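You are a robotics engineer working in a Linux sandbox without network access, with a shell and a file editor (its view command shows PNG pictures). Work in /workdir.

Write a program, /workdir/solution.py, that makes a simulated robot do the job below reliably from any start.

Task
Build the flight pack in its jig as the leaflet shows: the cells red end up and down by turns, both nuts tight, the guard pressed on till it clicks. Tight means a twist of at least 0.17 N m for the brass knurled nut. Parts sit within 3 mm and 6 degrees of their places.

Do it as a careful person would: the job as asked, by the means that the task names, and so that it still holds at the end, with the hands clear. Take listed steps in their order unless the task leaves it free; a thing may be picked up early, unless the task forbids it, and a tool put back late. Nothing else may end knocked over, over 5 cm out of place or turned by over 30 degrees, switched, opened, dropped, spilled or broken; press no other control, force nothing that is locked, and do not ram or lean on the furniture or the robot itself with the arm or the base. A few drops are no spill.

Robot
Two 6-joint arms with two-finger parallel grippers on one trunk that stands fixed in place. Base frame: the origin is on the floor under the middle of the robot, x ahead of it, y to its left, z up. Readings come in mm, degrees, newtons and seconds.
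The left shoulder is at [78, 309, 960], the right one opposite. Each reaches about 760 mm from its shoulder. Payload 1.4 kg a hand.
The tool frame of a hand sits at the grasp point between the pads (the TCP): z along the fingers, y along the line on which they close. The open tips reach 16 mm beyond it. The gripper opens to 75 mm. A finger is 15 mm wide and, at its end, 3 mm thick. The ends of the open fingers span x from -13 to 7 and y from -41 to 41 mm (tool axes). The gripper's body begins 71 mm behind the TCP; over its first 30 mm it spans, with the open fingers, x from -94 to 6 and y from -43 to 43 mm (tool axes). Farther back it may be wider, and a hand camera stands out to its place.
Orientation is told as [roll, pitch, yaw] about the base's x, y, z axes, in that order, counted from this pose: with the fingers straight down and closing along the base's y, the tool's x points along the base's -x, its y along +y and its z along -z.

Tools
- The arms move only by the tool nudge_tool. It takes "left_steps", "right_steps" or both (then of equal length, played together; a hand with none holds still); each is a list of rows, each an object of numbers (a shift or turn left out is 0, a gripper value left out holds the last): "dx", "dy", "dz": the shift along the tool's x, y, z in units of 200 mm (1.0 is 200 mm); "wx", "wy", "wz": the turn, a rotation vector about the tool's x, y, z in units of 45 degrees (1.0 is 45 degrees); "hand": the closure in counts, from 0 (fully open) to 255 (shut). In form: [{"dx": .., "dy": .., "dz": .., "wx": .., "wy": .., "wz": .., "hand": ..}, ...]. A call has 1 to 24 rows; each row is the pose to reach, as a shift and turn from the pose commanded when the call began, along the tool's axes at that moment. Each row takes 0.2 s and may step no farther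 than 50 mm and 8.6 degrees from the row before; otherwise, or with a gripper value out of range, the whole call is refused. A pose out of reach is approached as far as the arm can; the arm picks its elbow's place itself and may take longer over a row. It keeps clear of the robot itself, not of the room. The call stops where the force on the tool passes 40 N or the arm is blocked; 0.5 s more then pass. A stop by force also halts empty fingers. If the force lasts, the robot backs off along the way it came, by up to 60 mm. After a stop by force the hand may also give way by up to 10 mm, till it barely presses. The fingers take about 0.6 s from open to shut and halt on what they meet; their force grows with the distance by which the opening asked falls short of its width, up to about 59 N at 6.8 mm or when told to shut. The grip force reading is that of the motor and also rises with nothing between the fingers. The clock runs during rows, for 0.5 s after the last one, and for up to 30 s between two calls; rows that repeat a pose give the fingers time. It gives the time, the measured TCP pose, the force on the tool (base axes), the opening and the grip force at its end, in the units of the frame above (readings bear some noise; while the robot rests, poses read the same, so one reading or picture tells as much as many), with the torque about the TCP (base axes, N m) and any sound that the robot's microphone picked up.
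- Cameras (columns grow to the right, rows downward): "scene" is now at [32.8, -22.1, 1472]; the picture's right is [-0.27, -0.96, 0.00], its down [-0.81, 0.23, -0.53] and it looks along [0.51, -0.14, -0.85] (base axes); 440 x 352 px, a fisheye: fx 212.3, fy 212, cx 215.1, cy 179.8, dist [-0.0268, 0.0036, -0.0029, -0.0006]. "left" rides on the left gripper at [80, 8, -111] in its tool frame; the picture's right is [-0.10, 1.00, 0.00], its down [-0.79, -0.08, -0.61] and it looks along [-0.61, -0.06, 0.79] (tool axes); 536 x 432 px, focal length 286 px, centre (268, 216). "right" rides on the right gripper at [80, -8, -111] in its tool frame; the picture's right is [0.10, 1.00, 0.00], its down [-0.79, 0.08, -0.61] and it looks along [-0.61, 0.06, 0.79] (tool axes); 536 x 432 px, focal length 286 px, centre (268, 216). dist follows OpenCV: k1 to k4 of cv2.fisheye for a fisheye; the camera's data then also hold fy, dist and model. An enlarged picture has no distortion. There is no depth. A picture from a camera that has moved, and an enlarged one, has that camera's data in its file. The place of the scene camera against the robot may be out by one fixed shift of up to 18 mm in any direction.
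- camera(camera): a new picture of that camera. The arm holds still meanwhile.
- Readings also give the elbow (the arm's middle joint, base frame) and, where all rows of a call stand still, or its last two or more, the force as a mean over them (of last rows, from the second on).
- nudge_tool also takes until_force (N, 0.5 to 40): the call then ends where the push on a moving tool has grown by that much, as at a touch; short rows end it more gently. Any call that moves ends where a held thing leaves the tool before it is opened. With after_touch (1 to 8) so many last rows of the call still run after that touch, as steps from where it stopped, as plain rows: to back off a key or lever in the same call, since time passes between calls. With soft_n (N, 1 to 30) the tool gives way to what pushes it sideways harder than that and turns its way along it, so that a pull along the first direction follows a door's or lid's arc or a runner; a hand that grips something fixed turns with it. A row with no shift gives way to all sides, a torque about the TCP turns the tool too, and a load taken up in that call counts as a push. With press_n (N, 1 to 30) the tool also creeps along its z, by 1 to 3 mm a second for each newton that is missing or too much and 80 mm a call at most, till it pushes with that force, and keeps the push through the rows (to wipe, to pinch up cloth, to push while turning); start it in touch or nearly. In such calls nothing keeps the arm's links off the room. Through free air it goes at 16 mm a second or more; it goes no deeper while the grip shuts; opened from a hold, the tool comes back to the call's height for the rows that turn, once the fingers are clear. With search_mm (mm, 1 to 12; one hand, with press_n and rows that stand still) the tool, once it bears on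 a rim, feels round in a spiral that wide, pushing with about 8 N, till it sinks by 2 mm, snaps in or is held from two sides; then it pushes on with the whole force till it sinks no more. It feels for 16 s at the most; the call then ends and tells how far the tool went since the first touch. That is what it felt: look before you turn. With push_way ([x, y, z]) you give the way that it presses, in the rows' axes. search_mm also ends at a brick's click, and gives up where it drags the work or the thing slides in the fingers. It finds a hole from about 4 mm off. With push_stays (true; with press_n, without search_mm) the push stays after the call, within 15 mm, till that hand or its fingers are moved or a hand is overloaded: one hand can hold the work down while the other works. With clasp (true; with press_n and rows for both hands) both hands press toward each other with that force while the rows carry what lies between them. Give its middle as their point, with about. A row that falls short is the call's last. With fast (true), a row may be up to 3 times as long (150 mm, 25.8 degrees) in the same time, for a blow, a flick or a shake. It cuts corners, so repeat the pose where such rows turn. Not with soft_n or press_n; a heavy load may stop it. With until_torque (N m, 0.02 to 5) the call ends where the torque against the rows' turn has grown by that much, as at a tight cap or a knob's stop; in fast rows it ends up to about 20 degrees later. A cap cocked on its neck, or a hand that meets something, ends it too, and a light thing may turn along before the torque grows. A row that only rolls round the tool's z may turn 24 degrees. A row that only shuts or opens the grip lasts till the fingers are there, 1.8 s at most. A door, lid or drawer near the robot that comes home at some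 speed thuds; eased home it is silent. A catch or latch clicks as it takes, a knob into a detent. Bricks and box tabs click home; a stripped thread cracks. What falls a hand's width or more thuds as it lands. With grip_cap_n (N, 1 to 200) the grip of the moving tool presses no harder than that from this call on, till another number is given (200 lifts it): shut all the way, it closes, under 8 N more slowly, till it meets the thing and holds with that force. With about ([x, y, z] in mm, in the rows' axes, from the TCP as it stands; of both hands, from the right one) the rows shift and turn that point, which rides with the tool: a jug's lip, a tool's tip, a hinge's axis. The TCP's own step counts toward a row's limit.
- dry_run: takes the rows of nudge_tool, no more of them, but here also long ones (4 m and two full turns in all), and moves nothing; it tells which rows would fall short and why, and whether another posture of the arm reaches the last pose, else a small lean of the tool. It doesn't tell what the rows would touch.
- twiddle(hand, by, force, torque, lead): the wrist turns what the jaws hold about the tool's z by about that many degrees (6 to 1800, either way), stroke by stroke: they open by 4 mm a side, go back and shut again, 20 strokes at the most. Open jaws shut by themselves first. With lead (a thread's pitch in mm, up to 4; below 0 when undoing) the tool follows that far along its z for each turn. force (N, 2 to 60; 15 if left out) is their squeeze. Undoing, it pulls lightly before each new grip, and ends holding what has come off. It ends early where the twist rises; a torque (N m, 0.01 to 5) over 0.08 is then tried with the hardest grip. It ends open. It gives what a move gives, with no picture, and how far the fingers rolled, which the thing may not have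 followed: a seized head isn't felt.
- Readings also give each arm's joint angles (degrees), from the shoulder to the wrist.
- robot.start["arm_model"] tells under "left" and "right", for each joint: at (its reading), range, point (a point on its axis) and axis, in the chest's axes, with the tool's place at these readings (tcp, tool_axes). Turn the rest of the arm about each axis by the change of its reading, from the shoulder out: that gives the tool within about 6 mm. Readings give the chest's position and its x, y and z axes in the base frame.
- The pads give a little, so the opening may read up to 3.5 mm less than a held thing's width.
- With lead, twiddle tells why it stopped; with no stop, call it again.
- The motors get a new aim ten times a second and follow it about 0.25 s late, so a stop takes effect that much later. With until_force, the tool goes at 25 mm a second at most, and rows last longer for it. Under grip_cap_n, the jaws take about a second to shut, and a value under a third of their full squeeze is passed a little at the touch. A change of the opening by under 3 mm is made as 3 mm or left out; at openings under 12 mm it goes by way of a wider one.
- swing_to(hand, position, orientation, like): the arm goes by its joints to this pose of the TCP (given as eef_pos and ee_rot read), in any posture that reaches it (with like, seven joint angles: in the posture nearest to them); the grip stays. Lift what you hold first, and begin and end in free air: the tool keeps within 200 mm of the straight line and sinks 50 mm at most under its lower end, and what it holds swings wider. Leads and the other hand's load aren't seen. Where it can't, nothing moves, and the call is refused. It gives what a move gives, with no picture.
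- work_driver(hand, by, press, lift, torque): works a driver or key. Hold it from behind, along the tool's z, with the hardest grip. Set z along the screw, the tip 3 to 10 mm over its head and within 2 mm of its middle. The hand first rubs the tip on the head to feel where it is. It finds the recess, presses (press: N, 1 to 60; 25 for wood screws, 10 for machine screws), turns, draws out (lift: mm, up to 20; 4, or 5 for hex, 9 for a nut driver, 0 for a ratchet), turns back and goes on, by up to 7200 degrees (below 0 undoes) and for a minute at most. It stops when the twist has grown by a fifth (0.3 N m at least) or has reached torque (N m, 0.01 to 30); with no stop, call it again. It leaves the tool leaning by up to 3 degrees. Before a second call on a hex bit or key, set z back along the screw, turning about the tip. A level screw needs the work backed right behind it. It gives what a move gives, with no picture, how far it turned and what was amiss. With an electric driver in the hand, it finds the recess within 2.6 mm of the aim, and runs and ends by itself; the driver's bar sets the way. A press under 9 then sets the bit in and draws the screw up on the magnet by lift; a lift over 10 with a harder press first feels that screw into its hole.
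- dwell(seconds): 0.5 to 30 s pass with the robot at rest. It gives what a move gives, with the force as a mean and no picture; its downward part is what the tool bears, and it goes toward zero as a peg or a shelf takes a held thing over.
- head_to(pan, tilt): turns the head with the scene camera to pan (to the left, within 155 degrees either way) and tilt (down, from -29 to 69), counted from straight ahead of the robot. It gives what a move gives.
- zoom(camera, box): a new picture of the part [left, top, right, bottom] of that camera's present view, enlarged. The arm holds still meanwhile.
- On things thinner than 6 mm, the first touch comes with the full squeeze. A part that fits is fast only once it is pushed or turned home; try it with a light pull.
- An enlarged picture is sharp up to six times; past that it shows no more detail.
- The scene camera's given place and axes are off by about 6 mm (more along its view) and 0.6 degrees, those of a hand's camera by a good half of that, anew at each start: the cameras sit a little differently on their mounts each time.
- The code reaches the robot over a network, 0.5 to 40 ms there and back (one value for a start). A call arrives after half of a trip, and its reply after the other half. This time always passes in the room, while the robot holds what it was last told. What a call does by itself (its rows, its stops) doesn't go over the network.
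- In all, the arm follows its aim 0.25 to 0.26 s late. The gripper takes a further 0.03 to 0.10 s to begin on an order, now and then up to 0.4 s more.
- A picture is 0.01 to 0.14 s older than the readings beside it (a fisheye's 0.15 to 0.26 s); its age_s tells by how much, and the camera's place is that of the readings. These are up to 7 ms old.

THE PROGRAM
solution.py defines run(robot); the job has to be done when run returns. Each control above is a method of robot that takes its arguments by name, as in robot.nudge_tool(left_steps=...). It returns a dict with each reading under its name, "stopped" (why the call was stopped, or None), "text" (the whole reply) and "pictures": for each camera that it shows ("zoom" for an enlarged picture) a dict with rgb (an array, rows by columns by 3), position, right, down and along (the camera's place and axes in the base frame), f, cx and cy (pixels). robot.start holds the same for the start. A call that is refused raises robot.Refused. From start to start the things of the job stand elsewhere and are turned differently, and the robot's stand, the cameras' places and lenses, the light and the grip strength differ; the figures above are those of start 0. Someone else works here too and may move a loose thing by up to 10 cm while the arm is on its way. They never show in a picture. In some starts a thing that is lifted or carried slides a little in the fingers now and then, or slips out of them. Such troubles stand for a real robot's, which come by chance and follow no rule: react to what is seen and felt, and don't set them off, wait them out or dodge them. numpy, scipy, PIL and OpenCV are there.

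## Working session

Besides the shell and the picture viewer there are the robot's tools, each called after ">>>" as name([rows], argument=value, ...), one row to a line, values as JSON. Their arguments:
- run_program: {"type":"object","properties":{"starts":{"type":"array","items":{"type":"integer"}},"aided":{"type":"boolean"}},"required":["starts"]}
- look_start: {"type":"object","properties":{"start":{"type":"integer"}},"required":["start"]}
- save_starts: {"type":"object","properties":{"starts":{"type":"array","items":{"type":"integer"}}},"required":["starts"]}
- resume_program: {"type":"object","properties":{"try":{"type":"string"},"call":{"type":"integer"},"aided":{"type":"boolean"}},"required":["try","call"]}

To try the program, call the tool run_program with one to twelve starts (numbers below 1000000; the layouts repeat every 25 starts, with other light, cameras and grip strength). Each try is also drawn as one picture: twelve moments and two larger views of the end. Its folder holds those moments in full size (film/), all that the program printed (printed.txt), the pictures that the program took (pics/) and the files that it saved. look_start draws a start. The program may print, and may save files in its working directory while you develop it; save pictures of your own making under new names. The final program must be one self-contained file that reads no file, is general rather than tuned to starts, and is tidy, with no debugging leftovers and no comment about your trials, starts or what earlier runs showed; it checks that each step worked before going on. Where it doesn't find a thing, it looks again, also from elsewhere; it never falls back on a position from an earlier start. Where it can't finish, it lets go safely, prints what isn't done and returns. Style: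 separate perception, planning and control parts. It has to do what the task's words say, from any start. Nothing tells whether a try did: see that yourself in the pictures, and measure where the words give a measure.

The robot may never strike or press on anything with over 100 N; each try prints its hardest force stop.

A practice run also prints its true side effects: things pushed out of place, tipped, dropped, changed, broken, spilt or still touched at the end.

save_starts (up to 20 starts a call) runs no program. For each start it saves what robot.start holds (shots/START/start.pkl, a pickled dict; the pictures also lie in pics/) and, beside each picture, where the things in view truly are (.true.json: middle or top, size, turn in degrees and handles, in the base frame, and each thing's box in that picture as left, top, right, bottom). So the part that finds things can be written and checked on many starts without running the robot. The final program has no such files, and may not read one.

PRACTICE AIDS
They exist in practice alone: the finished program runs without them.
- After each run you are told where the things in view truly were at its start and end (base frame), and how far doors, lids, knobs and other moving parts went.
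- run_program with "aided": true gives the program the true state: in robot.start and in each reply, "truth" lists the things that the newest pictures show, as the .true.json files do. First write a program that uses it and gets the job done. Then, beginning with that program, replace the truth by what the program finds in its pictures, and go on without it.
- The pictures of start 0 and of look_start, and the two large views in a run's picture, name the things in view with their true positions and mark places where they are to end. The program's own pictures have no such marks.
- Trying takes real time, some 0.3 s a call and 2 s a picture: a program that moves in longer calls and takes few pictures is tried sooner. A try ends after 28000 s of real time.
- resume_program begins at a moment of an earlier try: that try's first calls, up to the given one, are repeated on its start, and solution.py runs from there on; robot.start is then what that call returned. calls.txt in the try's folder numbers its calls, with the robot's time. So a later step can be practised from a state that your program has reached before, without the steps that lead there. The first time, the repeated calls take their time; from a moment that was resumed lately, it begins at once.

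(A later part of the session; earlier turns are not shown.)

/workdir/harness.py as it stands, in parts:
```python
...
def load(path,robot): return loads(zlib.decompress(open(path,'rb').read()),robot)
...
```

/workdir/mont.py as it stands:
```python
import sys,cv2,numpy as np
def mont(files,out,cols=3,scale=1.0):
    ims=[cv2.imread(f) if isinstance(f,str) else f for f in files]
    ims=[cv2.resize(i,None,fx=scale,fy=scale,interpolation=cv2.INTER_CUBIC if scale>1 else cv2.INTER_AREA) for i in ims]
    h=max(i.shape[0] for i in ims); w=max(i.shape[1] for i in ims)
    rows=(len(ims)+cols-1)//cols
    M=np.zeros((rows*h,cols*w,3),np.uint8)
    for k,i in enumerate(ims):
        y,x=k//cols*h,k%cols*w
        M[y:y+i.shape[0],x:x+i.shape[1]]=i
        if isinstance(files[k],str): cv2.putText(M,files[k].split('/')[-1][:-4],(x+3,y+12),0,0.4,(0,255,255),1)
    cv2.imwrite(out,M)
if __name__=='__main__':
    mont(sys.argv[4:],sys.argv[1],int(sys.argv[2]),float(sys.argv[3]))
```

View /tmp/m.png

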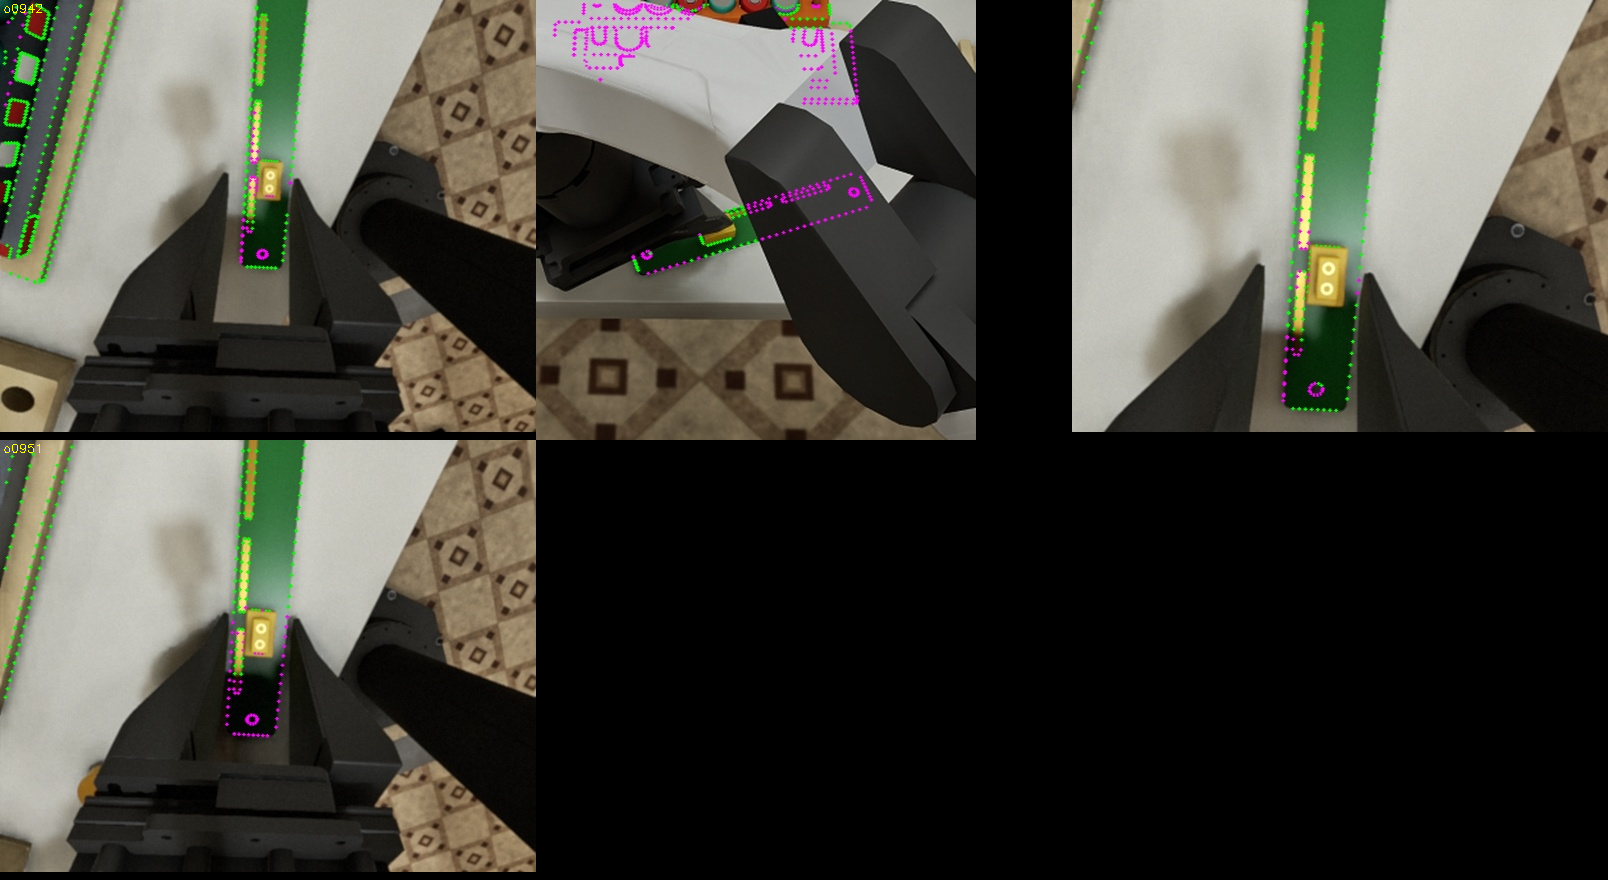

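```bash
cd /workdir; sed -n 502,660p runs/037_start3/trace.txt | cut -c1-200
```

```text
== fill nut 10 ck 1243
next_move [1243-1243 t1666] nut[461, 68, 747] y0 t0 -> l 1.8 (l29 y-120 rm20 op18) (l29 y-30 rm16 op18) x0 real 2948
observe [1247-1250 t1684] nut sup 0.67/252 tool [2.6 1.5 -1.3 0.2 0.1 -0.5] part [-0.7 0.1 1.4 -0.1 0.7 -0.0] worst 0.59/43 rack
locate [1247-1250 t1684] nut[460, 68, 747] y0 t0 T[464, 68, 746] y-56 t0
observe [1251-1253 t1687] nut sup 0.71/195 tool [0.2 0.2 -1.5 -0.1 -0.3 -0.0] part [-0.3 -0.7 0.0 -0.0 0.0 -0.0] worst 0.50/50 shell
observe [1255-1257 t1691] nut sup 0.65/203 tool [-0.3 -0.2 -0.5 -0.1 -0.1 -0.0] part [0.5 0.3 0.0 -0.0 -0.0 -0.0] worst 0.96/89 jig
grasp [1243-1258 t1693] nut w 20.3 miss [-0.9 -1.2 0.1 0.1 -0.1 -0.1]
observe [1259-1261 t1696] nut sup 0.88/135 tool [-0.4 0.4 -0.3 0.0 0.0 0.0] part [-0.7 1.1 0.8 0.5 -0.4 0.0] worst 0.49/59 shell
observe [1263-1266 t1705] nut sup 0.81/160 tool [1.2 -0.1 -2.3 -0.2 0.8 0.2] part [-0.1 -0.1 -0.1 -0.1 0.1 -0.0] worst 0.60/63 board
bring [1261-1267 t1708]  [-1.1 -0.2 13.6 -0.2 -0.0 0.2] F [-1.1 0.8 -1.4]
observe [1267-1270 t1708] nut sup 0.83/155 tool [0.3 -0.3 0.3 -0.1 0.2 0.0] part [-0.0 -0.0 -0.0 0.0 0.0 0.0] worst 0.62/60 board
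observe [1271-1274 t1711] nut sup 0.82/156 tool [0.2 0.0 -0.2 0.0 0.1 -0.1] part [0.0 0.0 0.0 -0.0 0.1 0.0] worst 0.62/59 board
observe [1275-1278 t1713] nut sup 0.84/160 tool [0.3 -0.4 0.0 -0.1 0.1 -0.0] part [-0.1 -0.1 -0.1 -0.1 -0.1 0.0] worst 0.60/61 board
observe [1279-1282 t1715] nut sup 0.80/157 tool [0.2 0.1 0.1 -0.0 -0.0 -0.0] part [-0.0 -0.0 -0.0 0.0 0.1 -0.0] worst 0.58/61 board
align [1267-1282 t1715] [-0.0 -0.3 0.0 -0.3 -0.1 0.0] h 7.1
swing [1282-1283 t1719]  [-0.0 -0.8 -0.5 -1.1 -0.1 0.1] F [-1.9 0.5 -0.2]
observe [1283-1286 t1719] nut sup 0.81/155 tool [0.0 -0.0 0.5 0.0 0.0 -0.0] part [-0.2 -0.3 -0.1 -0.5 0.0 -0.0] worst 0.59/117 spacer
engage [1267-1286 t1719]  [0.0 0.1 0.4 -0.3 0.2 0.1] F [-1.9 0.5 -0.2]
lower [1286-1286 t1719] True [0.0 0.1 0.4 -0.3 0.2 0.1] F [-1.9 0.5 -0.2]
observe [1287-1290 t1721] nut sup 0.80/157 tool [-0.4 -0.0 -1.0 0.2 0.1 -0.0] part [-0.0 -0.1 -0.0 -0.1 -0.0 0.0] worst 0.60/64 board
slide_home [1286-1290 t1721] True [0.0 0.4 0.3 -0.3 0.2 -0.1] F [2.6 -1.2 0.0]
observe [1293-1296 t1727] nut sup 0.94/273 tool [0.4 -0.7 0.1 0.0 0.1 -0.0] part [-0.5 1.0 -0.2 -0.5 -0.0 -0.0] worst 0.64/108 spacer
observe [1297-1300 t1739] nut sup 0.46/233 tool [-2.2 -4.2 -0.3 1.2 -0.6 1.2] part [0.0 -0.0 0.7 0.0 -0.0 0.0] worst 0.43/94 cover
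observe [1302-1305 t1744] nut sup 0.60/196 tool [-1.1 -1.2 0.0 0.1 -0.1 0.6] part [-0.1 -0.0 -0.0 -0.0 -0.0 0.0] worst 0.44/160 rack
wind [1305-1310 t1759] 124/124 NoneType h 5.10 back [8.8 -3.3 10.1] T[561, 40, 838] y-87 t0
observe [1316-1319 t1772] nut sup 0.64/160 tool [1.1 0.9 2.0 0.3 0.5 0.3] part [-0.0 -0.0 -0.3 -0.0 0.0 0.0] worst 0.60/56 board
wind [1310-1321 t1781] 124/124 NoneType h 4.57 back [1.9 1.1 -6.6] T[562, 40, 838] y157 t0
wind [1321-1328 t1800] 124/124 NoneType h 4.30 back [-0.6 1.7 -5.4] T[562, 40, 837] y26 t0
observe [1333-1336 t1810] nut sup 0.59/147 tool [0.4 -0.3 -0.2 0.1 0.2 -0.3] part [-0.0 0.0 -0.1 -0.0 0.0 -0.0] worst 0.65/60 spacer
wind [1328-1338 t1819] 124/124 NoneType h 3.96 back [8.8 -4.1 12.0] T[561, 40, 837] y-100 t0
wind [1338-1344] RAISED Trouble('the nut is not between the fingers')
screw [1296-1344] RAISED Trouble('the nut is not between the fingers')
back_off [1344-1348 t1842]
back_off [1348-1348 t1842]
take_stock [1351-1353 t1842] 16 ['nut[452, 264, 747] y0 t0', 'guard[506, 343, 747] y55 t0']
observe [1355-1358 t1860] nut sup 0.57/215 tool [-0.8 -2.2 -0.3 0.4 -0.1 -0.0] part [-0.0 -0.0 0.6 0.0 -0.0 -0.0] worst 0.51/57 spacer
observe [1360-1363 t1865] nut sup 0.31/194 tool [-0.9 -1.7 1.2 0.3 0.1 0.3] part [-0.0 -0.0 0.1 0.0 0.0 -0.0] worst 0.45/66 spacer
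wind [1363-1369 t1882] 124/124 NoneType h 4.37 back [1.6 1.9 0.8] T[561, 40, 837] y136 t0
observe [1372-1375 t1890] nut sup 0.62/144 tool [-0.2 -0.1 0.0 0.2 0.2 -0.1] part [0.0 0.0 -0.6 -0.0 0.0 0.0] worst 0.63/61 spacer
wind [1369-1377 t1898] 124/124 NoneType h 3.49 back [-0.6 2.4 -4.3] T[562, 40, 837] y22 t0
wind [1377-1386 t1919] 124/124 NoneType h 3.21 back [1.1 2.4 -4.4] T[562, 40, 836] y-108 t0
observe [1390-1393 t1928] nut sup 0.40/149 tool [0.5 0.2 0.2 0.1 0.1 -0.1] part [0.0 0.0 -0.0 -0.0 0.0 0.0] worst 0.62/58 spacer
wind [1386-1395 t1937] 124/124 NoneType h 2.91 back [2.7 -2.3 10.8] T[561, 40, 836] y126 t0
wind [1395-1403 t1957] 124/124 NoneType h 2.64 back [0.7 1.0 -0.5] T[562, 40, 836] y5 t0
observe [1405-1408 t1962] nut sup 0.54/155 tool [0.3 -0.6 0.3 0.0 0.2 -0.1] part [0.0 0.0 -0.0 -0.0 0.0 0.0] worst 0.64/59 spacer
wind [1403-1410 t1971] 124/124 NoneType h 2.32 back [0.3 0.8 1.0] T[562, 40, 835] y-113 t0
wind [1410-1414 t1984] 124/124 NoneType h 2.05 back [-0.7 -0.6 -3.4] T[562, 40, 835] y114 t0
observe [1417-1420 t1992] nut sup 0.45/144 tool [-0.2 0.2 -0.1 -0.0 0.1 0.1] part [-0.0 -0.0 0.0 -0.0 0.0 -0.0] worst 0.61/60 spacer
wind [1414-1422 t2000] 124/124 NoneType h 1.81 back [-0.0 -0.1 1.6] T[562, 40, 835] y-19 t0
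wind [1422-1426 t2013] 124/124 NoneType h 1.54 back [10.2 -4.4 12.0] T[561, 40, 835] y-148 t0
observe [1433-1436 t2027] nut sup 0.50/158 tool [0.4 0.0 0.4 0.1 0.1 0.0] part [-0.0 0.0 -0.1 -0.0 0.0 -0.0] worst 0.54/68 spacer
wind [1426-1438 t2036] 124/124 NoneType h 1.14 back [2.8 2.8 -4.4] T[561, 40, 834] y90 t0
observe [1439-1442 t2038] nut sup 0.48/229 tool [0.0 -0.1 0.5 0.4 0.0 0.3] part [0.0 -0.0 0.7 0.0 -0.0 -0.0] worst 0.54/40 spacer
screw [1353-1442 t2038] 1244 h 1.84
== fill nut 11 ck 1442
next_move [1442-1442 t2038] nut[452, 264, 747] y0 t0 -> l 5.5 (l44 y-80 rm30 op18) (l44 y-40 rm11 op18) x0 real 3691
observe [1444-1447 t2052] nut sup 0.65/262 tool [2.5 2.6 3.8 -1.0 0.8 -1.7] part [-5.1 -3.2 8.5 0.2 0.4 0.0] worst 0.69/199 rack
locate [1444-1447 t2052] nut[447, 261, 755] y0 t0 T[452, 262, 746] y100 t0
observe [1449-1452 t2056] nut sup 0.60/254 tool [-0.1 0.1 1.5 -0.2 -0.0 -0.7] part [-0.2 -0.1 0.3 0.4 -0.6 -0.0] worst 0.71/195 rack
observe [1457-1460 t2065] nut sup 0.56/248 tool [-0.3 1.6 2.0 -0.0 -0.8 -0.4] part [-0.4 -0.3 1.4 0.0 -0.9 -0.0] worst 0.76/184 rack
observe [1462-1465 t2069] nut sup 0.53/249 tool [-0.5 0.4 0.5 -0.0 -0.2 -0.2] part [-0.2 0.0 0.4 -0.0 -0.1 -0.0] worst 0.76/188 rack
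grasp [1442-1466 t2071] nut w 21.8 miss [0.0 0.9 -0.6 -0.3 0.3 0.4]
observe [1467-1469 t2074] nut sup 0.65/131 tool [0.0 -0.3 1.8 -0.3 -0.1 0.0] part [1.2 0.5 0.6 0.4 -1.6 0.0] worst 0.54/120 rack
observe [1471-1474 t2086] nut sup 0.63/134 tool [-3.8 -0.9 1.4 -0.7 0.3 -0.3] part [0.0 -0.2 -0.1 -0.0 0.0 -0.0] worst 0.76/122 jig
bring [1469-1475 t2088]  [-0.9 -0.8 13.0 -0.2 0.1 -0.3] F [-2.0 1.6 -0.7]
observe [1475-1478 t2088] nut sup 0.65/134 tool [0.4 1.5 0.3 -0.1 -0.1 0.1] part [0.0 -0.0 -0.0 0.0 -0.0 -0.0] worst 0.56/41 spacer
observe [1479-1482 t2090] nut sup 0.64/134 tool [-0.2 0.5 -0.1 -0.0 0.0 0.0] part [-0.0 0.0 0.0 -0.0 0.0 -0.0] worst 0.60/40 spacer
observe [1483-1486 t2093] nut sup 0.66/134 tool [0.2 0.5 0.3 -0.1 -0.1 0.0] part [-0.0 -0.0 -0.0 -0.0 -0.0 0.0] worst 0.75/123 jig
align [1475-1486 t2093] [0.4 0.5 0.0 -0.0 -0.1 -0.0] h 8.4
swing [1486-1487 t2096]  [0.2 -0.7 2.1 -0.5 0.0 -1.0] F [-0.9 1.5 -0.2]
observe [1487-1490 t2096] nut sup 0.65/133 tool [0.4 0.5 0.7 -0.1 -0.1 -0.0] part [0.1 0.1 -0.0 -0.1 0.0 0.0] worst 0.50/56 spacer
engage [1475-1490 t2096]  [-0.5 0.1 3.0 -0.6 -0.2 -1.1] F [-0.9 1.5 -0.2]
lower [1490-1490 t2096] True [-0.5 0.1 3.0 -0.6 -0.2 -1.1] F [-0.9 1.5 -0.2]
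observe [1491-1494 t2097] nut sup 0.63/131 tool [0.2 1.1 -0.4 0.2 -0.0 -0.1] part [-0.1 0.3 0.0 -0.0 0.2 -0.0] worst 0.48/58 spacer
slide_home [1490-1494 t2097] True [-0.0 0.2 0.6 0.2 -0.0 0.0] F [2.9 -3.2 0.7]
observe [1497-1500 t2103] nut sup 0.42/205 tool [-0.7 0.6 0.7 -0.1 -0.0 0.1] part [0.5 -1.1 -0.4 0.2 0.2 0.0] worst 0.58/89 cover
back_off [1500-1503 t2116]
back_off [1503-1503 t2116]
take_stock [1506-1507 t2116] 16 ['guard[506, 343, 747] y55 t0']
observe [1509-1512 t2132] nut sup 0.47/201 tool [-1.2 1.0 -6.1 -0.4 1.0 0.0] part [-0.0 -0.0 -0.1 0.0 -0.0 -0.0] worst 0.47/90 board
observe [1514-1517 t2137] nut sup 0.70/215 tool [3.7 -0.5 3.1 0.3 -0.2 -0.0] part [0.0 0.0 -0.2 -0.0 -0.0 0.0] worst 0.60/69 nut
wind [1517-1524 t2157] 134/134 NoneType h 4.07 back [4.5 1.2 11.7] T[561, -110, 838] y5 t0
observe [1528-1531 t2167] nut sup 0.64/168 tool [2.3 -0.2 2.7 -0.1 0.5 -0.2] part [0.0 0.0 0.1 -0.0 0.0 -0.0] worst 0.52/80 cover
wind [1524-1533 t2175] 134/134 NoneType h 3.82 back [0.9 0.7 3.8] T[561, -110, 837] y-129 t0
wind [1533-1541 t2195] 134/134 NoneType h 3.52 back [-0.3 0.7 2.4] T[562, -110, 837] y97 t0
observe [1544-1547 t2203] nut sup 0.61/190 tool [0.3 -0.0 0.5 -0.1 0.1 -0.0] part [0.0 -0.0 -0.0 -0.0 -0.0 -0.0] worst 0.55/77 cover
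wind [1541-1549 t2211] 134/134 NoneType h 3.22 back [2.4 0.4 7.7] T[561, -110, 837] y-37 t0
wind [1549-1556 t2230] 134/134 NoneType h 2.92 back [1.1 0.7 5.9] T[561, -110, 836] y-171 t0
observe [1559-1562 t2238] nut sup 0.63/162 tool [0.2 -0.2 -0.1 -0.0 0.2 0.1] part [-0.0 -0.0 0.0 -0.0 0.0 -0.0] worst 0.62/75 cover
wind [1556-1564 t2246] 134/134 NoneType h 2.62 back [0.3 -0.4 3.9] T[561, -110, 836] y56 t0
wind [1564-1570 t2262] 134/134 NoneType h 2.33 back [1.0 0.5 5.0] T[561, -110, 836] y-68 t0
observe [1574-1577 t2272] nut sup 0.58/170 tool [0.4 -0.0 0.1 0.0 0.1 -0.1] part [0.0 0.0 -0.0 -0.0 -0.0 0.0] worst 0.65/43 spacer
wind [1570-1579 t2280] 134/134 NoneType h 2.02 back [1.3 0.4 2.8] T[561, -110, 835] y157 t0
wind [1579-1584 t2295] 134/134 NoneType h 1.72 back [7.1 4.5 9.0] T[560, -110, 835] y23 t1
observe [1591-1594 t2309] nut sup 0.55/177 tool [0.1 0.2 0.2 -0.0 0.1 0.0] part [0.0 0.0 -0.1 -0.0 -0.0 -0.0] worst 0.60/69 cover
wind [1584-1596 t2317] 134/134 NoneType h 1.37 back [-2.5 -0.2 -6.1] T[561, -110, 835] y-111 t0
wind [1596-1602 t2334] 134/134 NoneType h 1.07 back [-3.0 0.4 -6.2] T[561, -110, 835] y113 t0
observe [1608-1611 t2347] nut sup 0.57/163 tool [0.3 -0.0 -0.0 -0.0 0.2 -0.0] part [0.0 0.0 0.0 -0.0 -0.0 0.0] worst 0.58/67 cover
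wind [1602-1613 t2355] 134/134 NoneType h 0.82 back [8.2 4.1 9.0] T[560, -110, 834] y-21 t0
wind [1613-1620 t2375] 134/134 NoneType h 0.52 back [1.1 1.0 -1.0] T[560, -110, 834] y-156 t0
observe [1622-1625 t2380] nut sup 0.59/176 tool [0.4 -0.2 0.2 -0.0 0.1 -0.0] part [0.0 0.0 -0.0 -0.0 -0.0 -0.0] worst 0.58/68 cover
wind [1620-1627 t2389] 134/134 NoneType h 0.21 back [-1.7 0.5 -4.1] T[561, -110, 834] y68 t0
wind [1627-1632 t2404] 134/134 NoneType h -0.09 back [8.0 4.3 9.0] T[560, -110, 833] y-67 t0
observe [1637-1640 t2416] nut sup 0.67/125 tool [0.3 -0.0 -0.0 -0.0 0.1 -0.2] part [0.0 0.0 -0.1 -0.0 -0.0 -0.0] worst 0.60/62 cover
wind [1632-1642 t2425] 134/134 NoneType h -0.54 back [-4.0 -0.0 -8.4] T[561, -110, 833] y159 t0
!! 1646 nudge_tool stopped in row 8 (right hand): the torque grew by the amount asked; the commanded pose is now the measured one [] 40.6 20.7
wind [1642-1647 t2438] 52/134 Stall h -0.65 back [-2.7 0.6 -7.7] T[560, -110, 833] y107 t0
wind [1647-1653] RAISED Trouble('the nut is not between the fingers')
screw [1507-1653] RAISED Trouble('the nut is not between the fingers')
back_off [1653-1653 t2449]
back_off [1653-1657 t2463]
take_stock [1660-1661 t2463] 16 ['guard[506, 343, 747] y55 t0']
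observe [1663-1666 t2478] nut sup 0.61/236 tool [1.5 1.7 2.8 0.3 0.0 0.3] part [-0.1 -0.0 0.2 0.0 -0.0 -0.0] worst 0.59/173 cover
observe [1671-1674 t2488] nut sup 0.62/206 tool [0.8 -1.3 -0.5 -0.3 0.3 -0.2] part [0.0 0.1 0.3 -0.0 0.0 0.0] worst 0.56/70 nut
wind [1674-1680] RAISED Trouble('the nut is not between the fingers')
screw [1661-1680] RAISED Trouble('the nut is not between the fingers')
back_off [1680-1680 t2500]
back_off [1680-1685] RAISED Trouble('the right arm did not get where it was sent')
regroup [1680-1685] RAISED Trouble('the right arm did not get where it was sent')
back_off [1685-1685 t2508]
back_off [1685-1688 t2516]
take_stock [1691-1692 t2516] 16 ['guard[506, 343, 747] y55 t0']
observe [1694-1697 t2531] nut sup 0.76/231 tool [-0.0 1.5 0.2 0.1 -0.0 0.3] part [-0.0 -0.0 0.0 0.0 -0.0 -0.0] worst 0.57/62 nut
observe [1701-1704 t2540] nut sup 0.52/199 tool [-0.3 0.6 -0.6 -0.1 0.4 0.1] part [0.0 0.0 0.1 -0.0 0.0 0.0] worst 0.60/67 nut
!! 1706 nudge_tool stopped in row 4 (right hand): the torque grew by the amount asked; the commanded pose is now the measured one [] 40.6 20.7
wind [1704-1707 t2548] 18/139 Stall h -0.05 back [-1.6 1.0 -2.4] T[561, -111, 833] y97 t0
!! 1713 nudge_tool stopped in row 7 (right hand): the held thing left the tool; the commanded pose is now the measured one [] 40.6 0.0
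observe [1713-1716 t2559] nut sup 0.72/233 tool [0.4 0.2 1.9 -0.1 0.8 -0.5] part [-0.0 -0.0 -0.2 -0.0 -0.0 0.0] worst 0.55/85 board
wind [1707-1717 t2565] 42/139 Slip h -0.34 back [1.8 -1.3 6.8] T[561, -111, 833] y94 t0
!! 1722 nudge_tool stopped in row 6 (right hand): the torque grew by the amount asked; the commanded pose is now the measured one [] 40.6 20.7
wind [1717-1723 t2578] 28/139 Stall h -0.40 back [-1.4 1.4 -5.6] T[561, -111, 833] y88 t0
observe [1724-1727 t2581] nut sup 0.66/229 tool [0.4 -1.1 1.6 -0.3 -0.3 -0.1] part [-0.0 0.0 0.2 0.0 -0.0 -0.0] worst 0.49/64 nut
screw [1692-1727 t2581] 89 h -0.23
screw [1727-1730] RAISED Trouble('the right arm did not get where it was sent')
back_off [1730-1730 t2589]
back_off [1730-1733 t2598]
take_stock [1736-1737 t2598] 16 ['guard[506, 343, 747] y55 t0']
observe [1739-1742 t2614] nut sup 0.42/223 tool [-0.6 -2.3 0.3 0.5 -0.1 0.1] part [-0.1 -0.1 0.4 0.0 -0.0 -0.0] worst 0.50/77 cover
observe [1746-1749 t2622] nut sup 0.48/195 tool [0.3 1.4 0.4 0.2 0.2 0.5] part [-0.1 -0.0 -0.7 -0.0 -0.0 -0.0] worst 0.44/78 spacer
wind [1749-1753 t2637] 118/119 NoneType h 1.19 back [3.9 -4.3 10.6] T[560, 40, 834] y-21 t0
wind [1753-1759] RAISED Trouble('the nut is not between the fingers')
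screw [1737-1759] RAISED Trouble('the nut is not between the fingers')
back_off [1759-1763 t2660]
back_off [1763-1763 t2660]
take_stock [1766-1767 t2660] 16 ['guard[506, 343, 747] y55 t0']
observe [1769-1772 t2677] nut sup 0.55/220 tool [-0.4 -1.5 -0.1 0.1 0.1 -0.0] part [-0.0 0.0 -0.3 -0.0 -0.0 0.0] worst 0.43/75 spacer
observe [1777-1780 t2687] nut sup 0.48/195 tool [0.6 -0.3 -1.4 -0.7 0.1 -0.1] part [0.0 -0.0 -0.5 0.0 0.0 -0.0] worst 0.41/140 rack
wind [1780-1788 t2709] 119/119 NoneType h 0.09 back [1.2 1.4 -2.9] T[561, 40, 834] y-137 t0
!! 1794 nudge_tool stopped in row 7 (left hand): the torque grew by the amount asked; the commanded pose is now the measured one [] 20.7 35.5
observe [1794-1797] RAISED Trouble('the nut is not where it should be')
wind [1788-1797] RAISED Trouble('the nut is not where it should be')
screw [1767-1797] RAISED Trouble('the nut is not where it should be')
back_off [1797-1803 t2737]
back_off [1803-1803 t2737]
take_stock [1806-1807 t2737] 16 ['guard[506, 343, 747] y55 t0']
screw [1807-1810] RAISED Trouble('the left arm did not get where it was sent')
back_off [1810-1814 t2769]
back_off [1814-1814 t2769]
take_stock [1817-1818 t2769] 16 ['guard[506, 343, 747] y55 t0']
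```

```bash
cd /workdir; sed -n 1305,1348p runs/037_start3/calls.txt | awk '{printf "%s %s(%.1f) %s | ", $1,$2,$2-p,$4; p=$2}'; echo; sed -n 1640,1690p runs/037_start3/calls.txt | awk '{printf "%s %s(%.1f) %s | ", $1,$2,$2-p,$4; p=$2}'; echo; grep -n -E "RAISED|== fill|next_move|!!|take_stock|locate|grasp " runs/037_start4/trace.txt | cut -c1-200 | sed -n 40,110p
```

```text
1305 1744.1(1744.1) zoom | 1306 1746.0(1.9) nudge_tool | 1307 1747.3(1.3) nudge_tool | 1308 1751.7(4.4) nudge_tool | 1309 1757.2(5.5) nudge_tool | 1310 1759.3(2.1) nudge_tool | 1311 1762.1(2.8) nudge_tool | 1312 1763.6(1.5) nudge_tool | 1313 1765.2(1.6) nudge_tool | 1314 1766.7(1.5) nudge_tool | 1315 1768.0(1.3) nudge_tool | 1316 1772.2(4.2) nudge_tool | 1317 1772.3(0.1) camera | 1318 1772.3(0.0) zoom | 1319 1772.7(0.4) zoom | 1320 1778.6(5.9) nudge_tool | 1321 1780.7(2.1) nudge_tool | 1322 1783.0(2.3) nudge_tool | 1323 1784.7(1.7) nudge_tool | 1324 1786.3(1.6) nudge_tool | 1325 1787.6(1.3) nudge_tool | 1326 1792.1(4.5) nudge_tool | 1327 1797.5(5.4) nudge_tool | 1328 1799.6(2.1) nudge_tool | 1329 1801.7(2.1) nudge_tool | 1330 1803.3(1.6) nudge_tool | 1331 1804.8(1.5) nudge_tool | 1332 1806.1(1.3) nudge_tool | 1333 1810.3(4.2) nudge_tool | 1334 1810.4(0.1) camera | 1335 1810.4(0.0) zoom | 1336 1810.7(0.3) zoom | 1337 1816.6(5.9) nudge_tool | 1338 1818.7(2.1) nudge_tool | 1339 1821.3(2.6) nudge_tool | 1340 1823.0(1.7) nudge_tool | 1341 1824.5(1.5) nudge_tool | 1342 1826.0(1.5) nudge_tool | 1343 1827.6(1.6) nudge_tool | 1344 1829.5(1.9) nudge_tool | 1345 1831.0(1.5) dwell | 1346 1833.9(2.9) nudge_tool | 1347 1839.4(5.5) nudge_tool | 1348 1841.9(2.5) nudge_tool | 
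1640 2416.8(2416.8) zoom | 1641 2422.5(5.7) nudge_tool | 1642 2424.8(2.3) nudge_tool | 1643 2427.2(2.4) nudge_tool | 1644 2428.7(1.5) nudge_tool | 1645 2430.0(1.3) nudge_tool | 1646 2433.1(3.1) nudge_tool | 1647 2438.0(4.9) nudge_tool | 1648 2440.5(2.5) nudge_tool | 1649 2442.0(1.5) nudge_tool | 1650 2443.5(1.5) nudge_tool | 1651 2445.0(1.5) nudge_tool | 1652 2446.6(1.6) nudge_tool | 1653 2448.7(2.1) nudge_tool | 1654 2450.2(1.5) dwell | 1655 2453.3(3.1) nudge_tool | 1656 2460.7(7.4) nudge_tool | 1657 2462.6(1.9) nudge_tool | 1658 2462.6(0.0) zoom | 1659 2462.6(0.0) zoom | 1660 2462.7(0.1) zoom | 1661 2463.8(1.1) zoom | 1662 2476.0(12.2) nudge_tool | 1663 2477.5(1.5) nudge_tool | 1664 2477.5(0.0) camera | 1665 2477.6(0.1) zoom | 1666 2477.9(0.3) zoom | 1667 2481.8(3.9) nudge_tool | 1668 2483.3(1.5) nudge_tool | 1669 2484.8(1.5) nudge_tool | 1670 2486.6(1.8) nudge_tool | 1671 2488.1(1.5) nudge_tool | 1672 2488.1(0.0) camera | 1673 2488.2(0.1) zoom | 1674 2488.5(0.3) zoom | 1675 2491.5(3.0) nudge_tool | 1676 2493.0(1.5) nudge_tool | 1677 2494.5(1.5) nudge_tool | 1678 2496.2(1.7) nudge_tool | 1679 2497.7(1.5) nudge_tool | 1680 2499.6(1.9) nudge_tool | 1681 2501.1(1.5) dwell | 1682 2504.3(3.2) nudge_tool | 1683 2505.1(0.8) nudge_tool | 1684 2506.8(1.7) nudge_tool | 1685 2507.6(0.8) swing_to | 1686 2509.1(1.5) dwell | 1687 2514.5(5.4) nudge_tool | 1688 2516.1(1.6) nudge_tool | 1689 2516.1(0.0) zoom | 1690 2516.1(0.0) zoom | 
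226:locate [557-560 t667] board[623, -104, 750] y97 t0 T[641, -138, 750] y97 t0
230:grasp [554-576] RAISED Trouble('the board was missed')
232:back_off [576-582] RAISED Trouble('the right arm did not get where it was sent')
233:regroup [576-582] RAISED Trouble('the right arm did not get where it was sent')
236:take_stock [587-595 t709] 16 ['board[667, -162, 750] y78 t0', 'cover[557, -147, 745] y-109 t0', 'nut[387, 359, 747] y0 t0', 'nut[449, 264, 747] y0 t0', 'guard[406, 457, 747] y64 t0']
238:== fill board 8 ck 595
239:next_move [595-595 t709] board[667, -162, 750] y78 t0 VIA [413.0 38.0] r 11.2 (l44 y-11 rm13 op7) (l44 y5 rm36 op18) x25 real 1456
240:grasp [595-599] RAISED Trouble('the right arm did not get where it was sent')
243:take_stock [604-612 t736] 16 ['board[667, -161, 750] y77 t0', 'cover[557, -147, 745] y-109 t0', 'nut[387, 359, 747] y0 t0', 'nut[449, 264, 747] y0 t0', 'guard[406, 457, 747] y64 t0']
245:== fill board 8 ck 612
246:next_move [612-612 t736] board[667, -161, 750] y77 t0 VIA [421.0 131.0] r 12.3 (l44 y-12 rm13 op18) (l44 y7 rm20 op18) x25 real 1507
247:grasp [612-616] RAISED Trouble('the right arm did not get where it was sent')
250:take_stock [621-629 t764] 16 ['board[667, -161, 750] y77 t0', 'cover[557, -147, 745] y-109 t0', 'nut[387, 359, 747] y0 t0', 'nut[449, 264, 747] y0 t0', 'guard[406, 457, 747] y64 t0']
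252:== fill board 8 ck 629
253:next_move [629-629 t764] board[667, -161, 750] y77 t0 VIA [390.0 54.0] r 13.3 (l44 y-12 rm13 op18) (l44 y2 rm34 op18) x25 real 1571
254:grasp [629-633] RAISED Trouble('the right arm did not get where it was sent')
257:take_stock [638-646 t794] 16 ['board[667, -161, 750] y77 t0', 'cover[557, -147, 745] y-109 t0', 'nut[387, 359, 747] y0 t0', 'nut[449, 264, 747] y0 t0', 'guard[406, 457, 747] y64 t0']
259:== fill board 8 ck 646
260:next_move [646-646 t794] board[667, -161, 750] y77 t0 VIA [426.0 65.0] r 14.3 (l44 y-12 rm13 op7) (l44 y-11 rm22 op18) x25 real 1635
261:grasp [646-650] RAISED Trouble('the right arm did not get where it was sent')
264:take_stock [655-663 t824] 16 ['board[667, -161, 750] y77 t0', 'cover[557, -147, 745] y-109 t0', 'nut[387, 359, 747] y0 t0', 'nut[449, 264, 747] y0 t0', 'guard[406, 457, 747] y65 t0']
266:== fill board 8 ck 663
267:next_move [663-663 t824] board[667, -161, 750] y77 t0 VIA [395.0 62.0] r 15.3 (l44 y-12 rm13 op18) (l44 y4 rm33 op18) x25 real 1701
268:grasp [663-667] RAISED Trouble('the right arm did not get where it was sent')
271:take_stock [672-680 t855] 16 ['board[667, -161, 750] y77 t0', 'cover[557, -147, 745] y-109 t0', 'nut[387, 359, 747] y0 t0', 'nut[449, 264, 747] y0 t0', 'guard[406, 457, 747] y64 t0']
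273:== fill board 8 ck 680
274:next_move [680-680 t855] board[667, -161, 750] y77 t0 VIA [420.0 34.0] r 16.3 (l44 y-12 rm13 op18) (l44 y0 rm33 op18) x25 real 1758
275:grasp [680-684] RAISED Trouble('the right arm did not get where it was sent')
278:take_stock [689-697 t886] 16 ['board[667, -161, 750] y77 t0', 'cover[557, -147, 745] y-109 t0', 'nut[387, 359, 747] y0 t0', 'nut[449, 264, 747] y0 t0', 'guard[406, 457, 747] y64 t0']
280:== fill board 8 ck 697
281:next_move [697-697 t886] board[667, -161, 750] y77 t0 VIA [400.0 109.0] r 17.3 (l44 y-12 rm13 op7) (l44 y-5 rm19 op18) x25 real 1811
282:grasp [697-701] RAISED Trouble('the right arm did not get where it was sent')
285:take_stock [706-714 t914] 16 ['board[667, -162, 750] y78 t0', 'cover[557, -147, 745] y-109 t0', 'nut[387, 359, 747] y0 t0', 'nut[449, 264, 747] y0 t0', 'guard[406, 457, 747] y64 t0']
287:== fill board 8 ck 714
288:next_move [714-714 t914] board[667, -162, 750] y78 t0 VIA [409.0 123.0] r 18.2 (l39 y-11 rm7 op18) (l39 y19 rm25 op18) x25 real 1864
289:grasp [714-714] RAISED Trouble('no clear way for the arm')
292:take_stock [717-725 t914] 16 ['board[667, -162, 750] y78 t0', 'cover[557, -147, 745] y-109 t0', 'nut[387, 359, 747] y0 t0', 'nut[449, 264, 747] y0 t0', 'guard[406, 457, 747] y64 t0']
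294:== fill board 8 ck 725
295:next_move [725-725 t914] board[667, -162, 750] y78 t0 VIA [425.0 16.0] r 19.1 (l44 y-11 rm13 op7) (l44 y-15 rm29 op18) x25 real 1906
296:grasp [725-729] RAISED Trouble('the right arm did not get where it was sent')
299:take_stock [734-742 t962] 16 ['board[667, -162, 750] y78 t0', 'cover[557, -147, 745] y-109 t0', 'nut[387, 359, 747] y0 t0', 'nut[449, 264, 747] y0 t0', 'guard[406, 457, 747] y64 t0']
301:== fill board 8 ck 742
302:next_move [742-742 t962] board[667, -162, 750] y78 t0 VIA [412.0 41.0] r 20.1 (l39 y-11 rm7 op18) (l39 y-7 rm28 op18) x26 real 1969
303:grasp [742-742] RAISED Trouble('no clear way for the arm')
306:take_stock [745-753 t962] 16 ['board[667, -162, 750] y78 t0', 'cover[557, -147, 745] y-109 t0', 'nut[387, 359, 747] y0 t0', 'nut[449, 264, 747] y0 t0', 'guard[406, 457, 747] y64 t0']
308:== fill board 8 ck 753
309:next_move [753-753 t962] board[667, -162, 750] y78 t0 VIA [409.0 48.0] r 21.0 (l44 y-11 rm13 op12) (l44 y17 rm38 op18) x25 real 2014
310:grasp [753-757] RAISED Trouble('the right arm did not get where it was sent')
313:take_stock [762-770 t1006] 16 ['board[667, -161, 750] y77 t0', 'cover[557, -147, 745] y-109 t0', 'nut[387, 359, 747] y0 t0', 'nut[449, 264, 747] y0 t0', 'guard[406, 457, 747] y64 t0']
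315:== fill board 8 ck 770
316:next_move [770-770 t1006] board[667, -161, 750] y77 t0 VIA [408.0 139.0] r 21.8 (l49 y-12 rm17 op18) (l49 y22 rm29 op18) x25 real 2068
317:grasp [770-774] RAISED Trouble('the right arm did not get where it was sent')
320:take_stock [779-787 t1036] 16 ['board[667, -161, 750] y77 t0', 'cover[557, -147, 745] y-109 t0', 'nut[387, 359, 747] y0 t0', 'nut[449, 264, 747] y0 t0', 'guard[406, 457, 747] y64 t0']
322:== fill board 8 ck 787
323:next_move [787-787 t1036] board[667, -161, 750] y77 t0 VIA [387.0 -21.0] r 22.7 (l39 y-12 rm6 op12) (l39 y-15 rm36 op18) x25 real 2116
324:grasp [787-787] RAISED Trouble('no clear way for the arm')
```

```bash
cd /workdir; sed -n 528,600p runs/037_start4/calls.txt | awk '{printf "%s %s(%.1f) %s | ", $1,$2,$2-p,$4; p=$2}'; echo; sed -n 212,236p runs/037_start4/trace.txt | cut -c1-220; grep -rhoE "(fell|falls|fall) short[^.;]*" runs/*/printed.txt | sort | uniq -c | head; python3 - <<'E'
import pickle
L=pickle.load(open('runs/008_start1/log.pkl','rb'))
for n,a,r in L[1]:
    if n=='nudge_tool': print(r['text']); break
print(L[0]['arm_model']['right'])
E
```

```text
528 607.2(607.2) zoom | 529 607.6(0.4) zoom | 530 609.0(1.4) nudge_tool | 531 609.9(0.9) nudge_tool | 532 613.0(3.1) nudge_tool | 533 613.1(0.1) camera | 534 613.1(0.0) zoom | 535 613.4(0.3) zoom | 536 624.4(11.0) nudge_tool | 537 626.1(1.7) nudge_tool | 538 629.8(3.7) nudge_tool | 539 630.5(0.7) nudge_tool | 540 631.9(1.4) nudge_tool | 541 632.6(0.7) swing_to | 542 634.1(1.5) dwell | 543 638.7(4.6) nudge_tool | 544 638.7(0.0) zoom | 545 638.7(0.0) zoom | 546 638.7(0.0) zoom | 547 639.1(0.4) zoom | 548 639.2(0.1) zoom | 549 639.3(0.1) zoom | 550 641.2(1.9) zoom | 551 643.2(2.0) zoom | 552 644.0(0.8) zoom | 553 645.2(1.2) zoom | 554 646.9(1.7) zoom | 555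 660.2(13.3) nudge_tool | 556 665.5(5.3) nudge_tool | 557 666.8(1.3) nudge_tool | 558 666.8(0.0) camera | 559 666.9(0.1) zoom | 560 667.0(0.1) zoom | 561 669.7(2.7) nudge_tool | 562 671.2(1.5) nudge_tool | 563 671.2(0.0) camera | 564 671.3(0.1) zoom | 565 674.8(3.5) nudge_tool | 566 676.3(1.5) nudge_tool | 567 677.8(1.5) nudge_tool | 568 679.4(1.6) nudge_tool | 569 680.9(1.5) nudge_tool | 570 680.9(0.0) camera | 571 684.1(3.2) nudge_tool | 572 685.6(1.5) nudge_tool | 573 687.1(1.5) nudge_tool | 574 687.2(0.1) camera | 575 687.2(0.0) zoom | 576 688.5(1.3) nudge_tool | 577 690.0(1.5) dwell | 578 693.2(3.2) nudge_tool | 579 699.1(5.9) nudge_tool | 580 701.2(2.1) nudge_tool | 581 702.3(1.1) nudge_tool | 582 703.1(0.8) swing_to | 583 704.6(1.5) dwell | 584 709.4(4.8) nudge_tool | 585 709.4(0.0) zoom | 586 709.4(0.0) zoom | 587 709.4(0.0) zoom | 588 709.8(0.4) zoom | 589 710.0(0.2) zoom | 590 710.1(0.1) zoom | 591 711.8(1.7) zoom | 592 713.5(1.7) zoom | 593 714.2(0.7) zoom | 594 715.3(1.1) zoom | 595 716.9(1.6) zoom | 596 727.5(10.6) nudge_tool | 597 728.2(0.7) nudge_tool | 598 728.9(0.7) nudge_tool | 599 729.6(0.7) swing_to | 600 731.2(1.6) dwell | 
lower [521-525 t606] True [0.1 -0.2 2.0 -0.0 -0.0 0.0] F [0.0 0.3 0.6]
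observe [526-529 t607] spacer sup 0.79/266 tool [0.3 0.6 0.2 -0.1 0.1 -0.1] part [0.3 -0.1 -0.2 0.2 -0.1 0.0] worst 0.34/66 cell
slide_home [521-529 t607] True [-0.4 0.5 0.3 -0.2 -0.3 -0.0] F [0.5 0.3 2.4]
observe [532-535 t613] spacer sup 0.86/434 tool [-0.0 0.4 -0.5 -0.0 0.0 -0.0] part [-0.1 -0.1 -0.9 0.2 0.2 -0.0] worst 0.59/73 cell
== fill board 8 ck 535
next_move [535-535 t613] board[626, -104, 750] y96 t0 VIA [388.0 81.0] r 8.1 (l29 y6 rm6 op18) (l30 y7 rm24 op18) x26 real 1266
grasp [535-541] RAISED Trouble('the right arm did not get where it was sent')
back_off [541-541 t633]
back_off [541-543 t639]
take_stock [546-554 t639] 16 ['board[626, -104, 750] y96 t0', 'cover[557, -147, 745] y-109 t0', 'nut[387, 359, 747] y0 t0', 'nut[449, 264, 747] y0 t0', 'guard[406, 457, 747] y64 t0']
look_round [554-554 t639]
== fill board 8 ck 554
next_move [554-554 t639] board[626, -104, 750] y96 t0 VIA [399.0 7.0] r 9.4 (l29 y6 rm6 op18) (l29 y-2 rm32 op18) x25 real 1332
observe [557-560 t667] board sup 0.36/33 tool [-4.1 0.4 -2.0 -0.3 0.3 0.4] part [-0.0 2.3 -3.5 -0.5 1.1 0.7] worst 0.82/69 stand
locate [557-560 t667] board[623, -104, 750] y97 t0 T[641, -138, 750] y97 t0
observe [562-564 t671] board sup 0.89/299 tool [-0.1 -0.3 0.7 -0.0 -0.1 -0.2] part [-29.1 -10.5 -0.0 0.0 0.0 -1.1] worst 0.99/108 cover
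observe [569-570 t681] board sup 0.87/129 tool [-0.2 0.9 1.0 0.0 -0.3 0.1] part [-20.6 -16.1 -0.0 0.0 0.0 -1.7] worst 1.00/46 cover
observe [573-575 t687] board sup 0.45/218 tool [-1.6 -0.4 1.4 0.4 0.4 -0.1] part [-11.7 -16.1 0.0 -0.0 -0.0 -17.7] worst 0.79/56 cover
grasp [554-576] RAISED Trouble('the board was missed')
back_off [576-576 t688]
back_off [576-582] RAISED Trouble('the right arm did not get where it was sent')
regroup [576-582] RAISED Trouble('the right arm did not get where it was sent')
back_off [582-582 t703]
back_off [582-584 t709]
take_stock [587-595 t709] 16 ['board[667, -162, 750] y78 t0', 'cover[557, -147, 745] y-109 t0', 'nut[387, 359, 747] y0 t0', 'nut[449, 264, 747] y0 t0', 'guard[406, 457, 747] y64 t0']
      1 fall short: row 1 (row 1: the arm can't take that pose from this posture
time_s: 0.7
left_eef_pos: [255.8, 468.5, 953.6]
left_ee_rot: [0.2, 0.9, 0.7]
left_contact_force: [0.0, -0.3, 0.0]
left_mean force: [-0.02, -0.09, 0.22]
left_ft_torque: [0.03, -0.02, 0.03]
left_width: 75.0
left_grasp_force: 0.1
left_joint angles: [-34.8, 5.6, 0.0, 105.0, 70.1, 90.7, -34.1]
left_elbow: [97.0, 326.0, 1223.0]
right_eef_pos: [250.3, -102.8, 1015.7]
right_ee_rot: [0.5, 0.4, 0.8]
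right_contact_force: [0.6, -0.5, -0.2]
right_mean force: [0.03, 0.05, -0.21]
right_ft_torque: [-0.01, -0.02, -0.02]
right_width: 75.0
right_grasp_force: 0.1
right_joint angles: [39.8, 8.0, 0.0, 88.0, 84.0, 89.4, 39.1]
right_elbow: [103.0, -264.0, 1221.3]
right joints allow a turn about the tool's z of: [80.0, -170.0]
chest position: [-0.1, -0.0, 960.1]
chest axes: [[1.0, 0.0, 0.0], [0.0, 1.0, 0.0], [0.0, 0.0, 1.0]]
head pan, tilt: [-4.0, 68.8]
{'at': [39.82, 7.95, 0.0, 87.97, 84.02, 89.37, 39.09], 'range': [[-148.0, 173.0], [-88.0, 118.0], [0.0, 0.0], [2.0, 175.0], [-88.0, 88.0], [2.0, 178.0], [-118.0, 118.0]], 'point': [[60.0, -300.0, -40.9], [75.3, -287.2, 0.0], [75.3, -287.2, 0.0], [103.4, -263.8, 261.5], [295.3, -103.8, 295.9], [325.8, -78.5, 221.9], [295.2, -103.4, 186.6]], 'axis': [[0.0, 0.0, 1.0], [-0.6403, 0.7681, 0.0], [0.0, 0.0, 0.0], [-0.6403, 0.7681, 0.0], [-0.6403, 0.7681, 0.0], [-0.7681, -0.6403, -0.001], [-0.0063, 0.0091, -0.9999]], 'slides': [False, False, False, False, False, False, False], 'tcp': [250.4, -102.8, 55.8], 'tool_axes': [[-0.9999, -0.0126, 0.0061], [-0.0126, 0.9999, 0.0092], [-0.0063, 0.0091, -0.9999]]}
```

```bash
cd /workdir; python3 mont.py /tmp/m.png 1 0.9 runs/037_start4/o0560.jpg runs/037_start4/o0564.jpg runs/037_start4/o0570.jpg
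```

```text
(no output)
```

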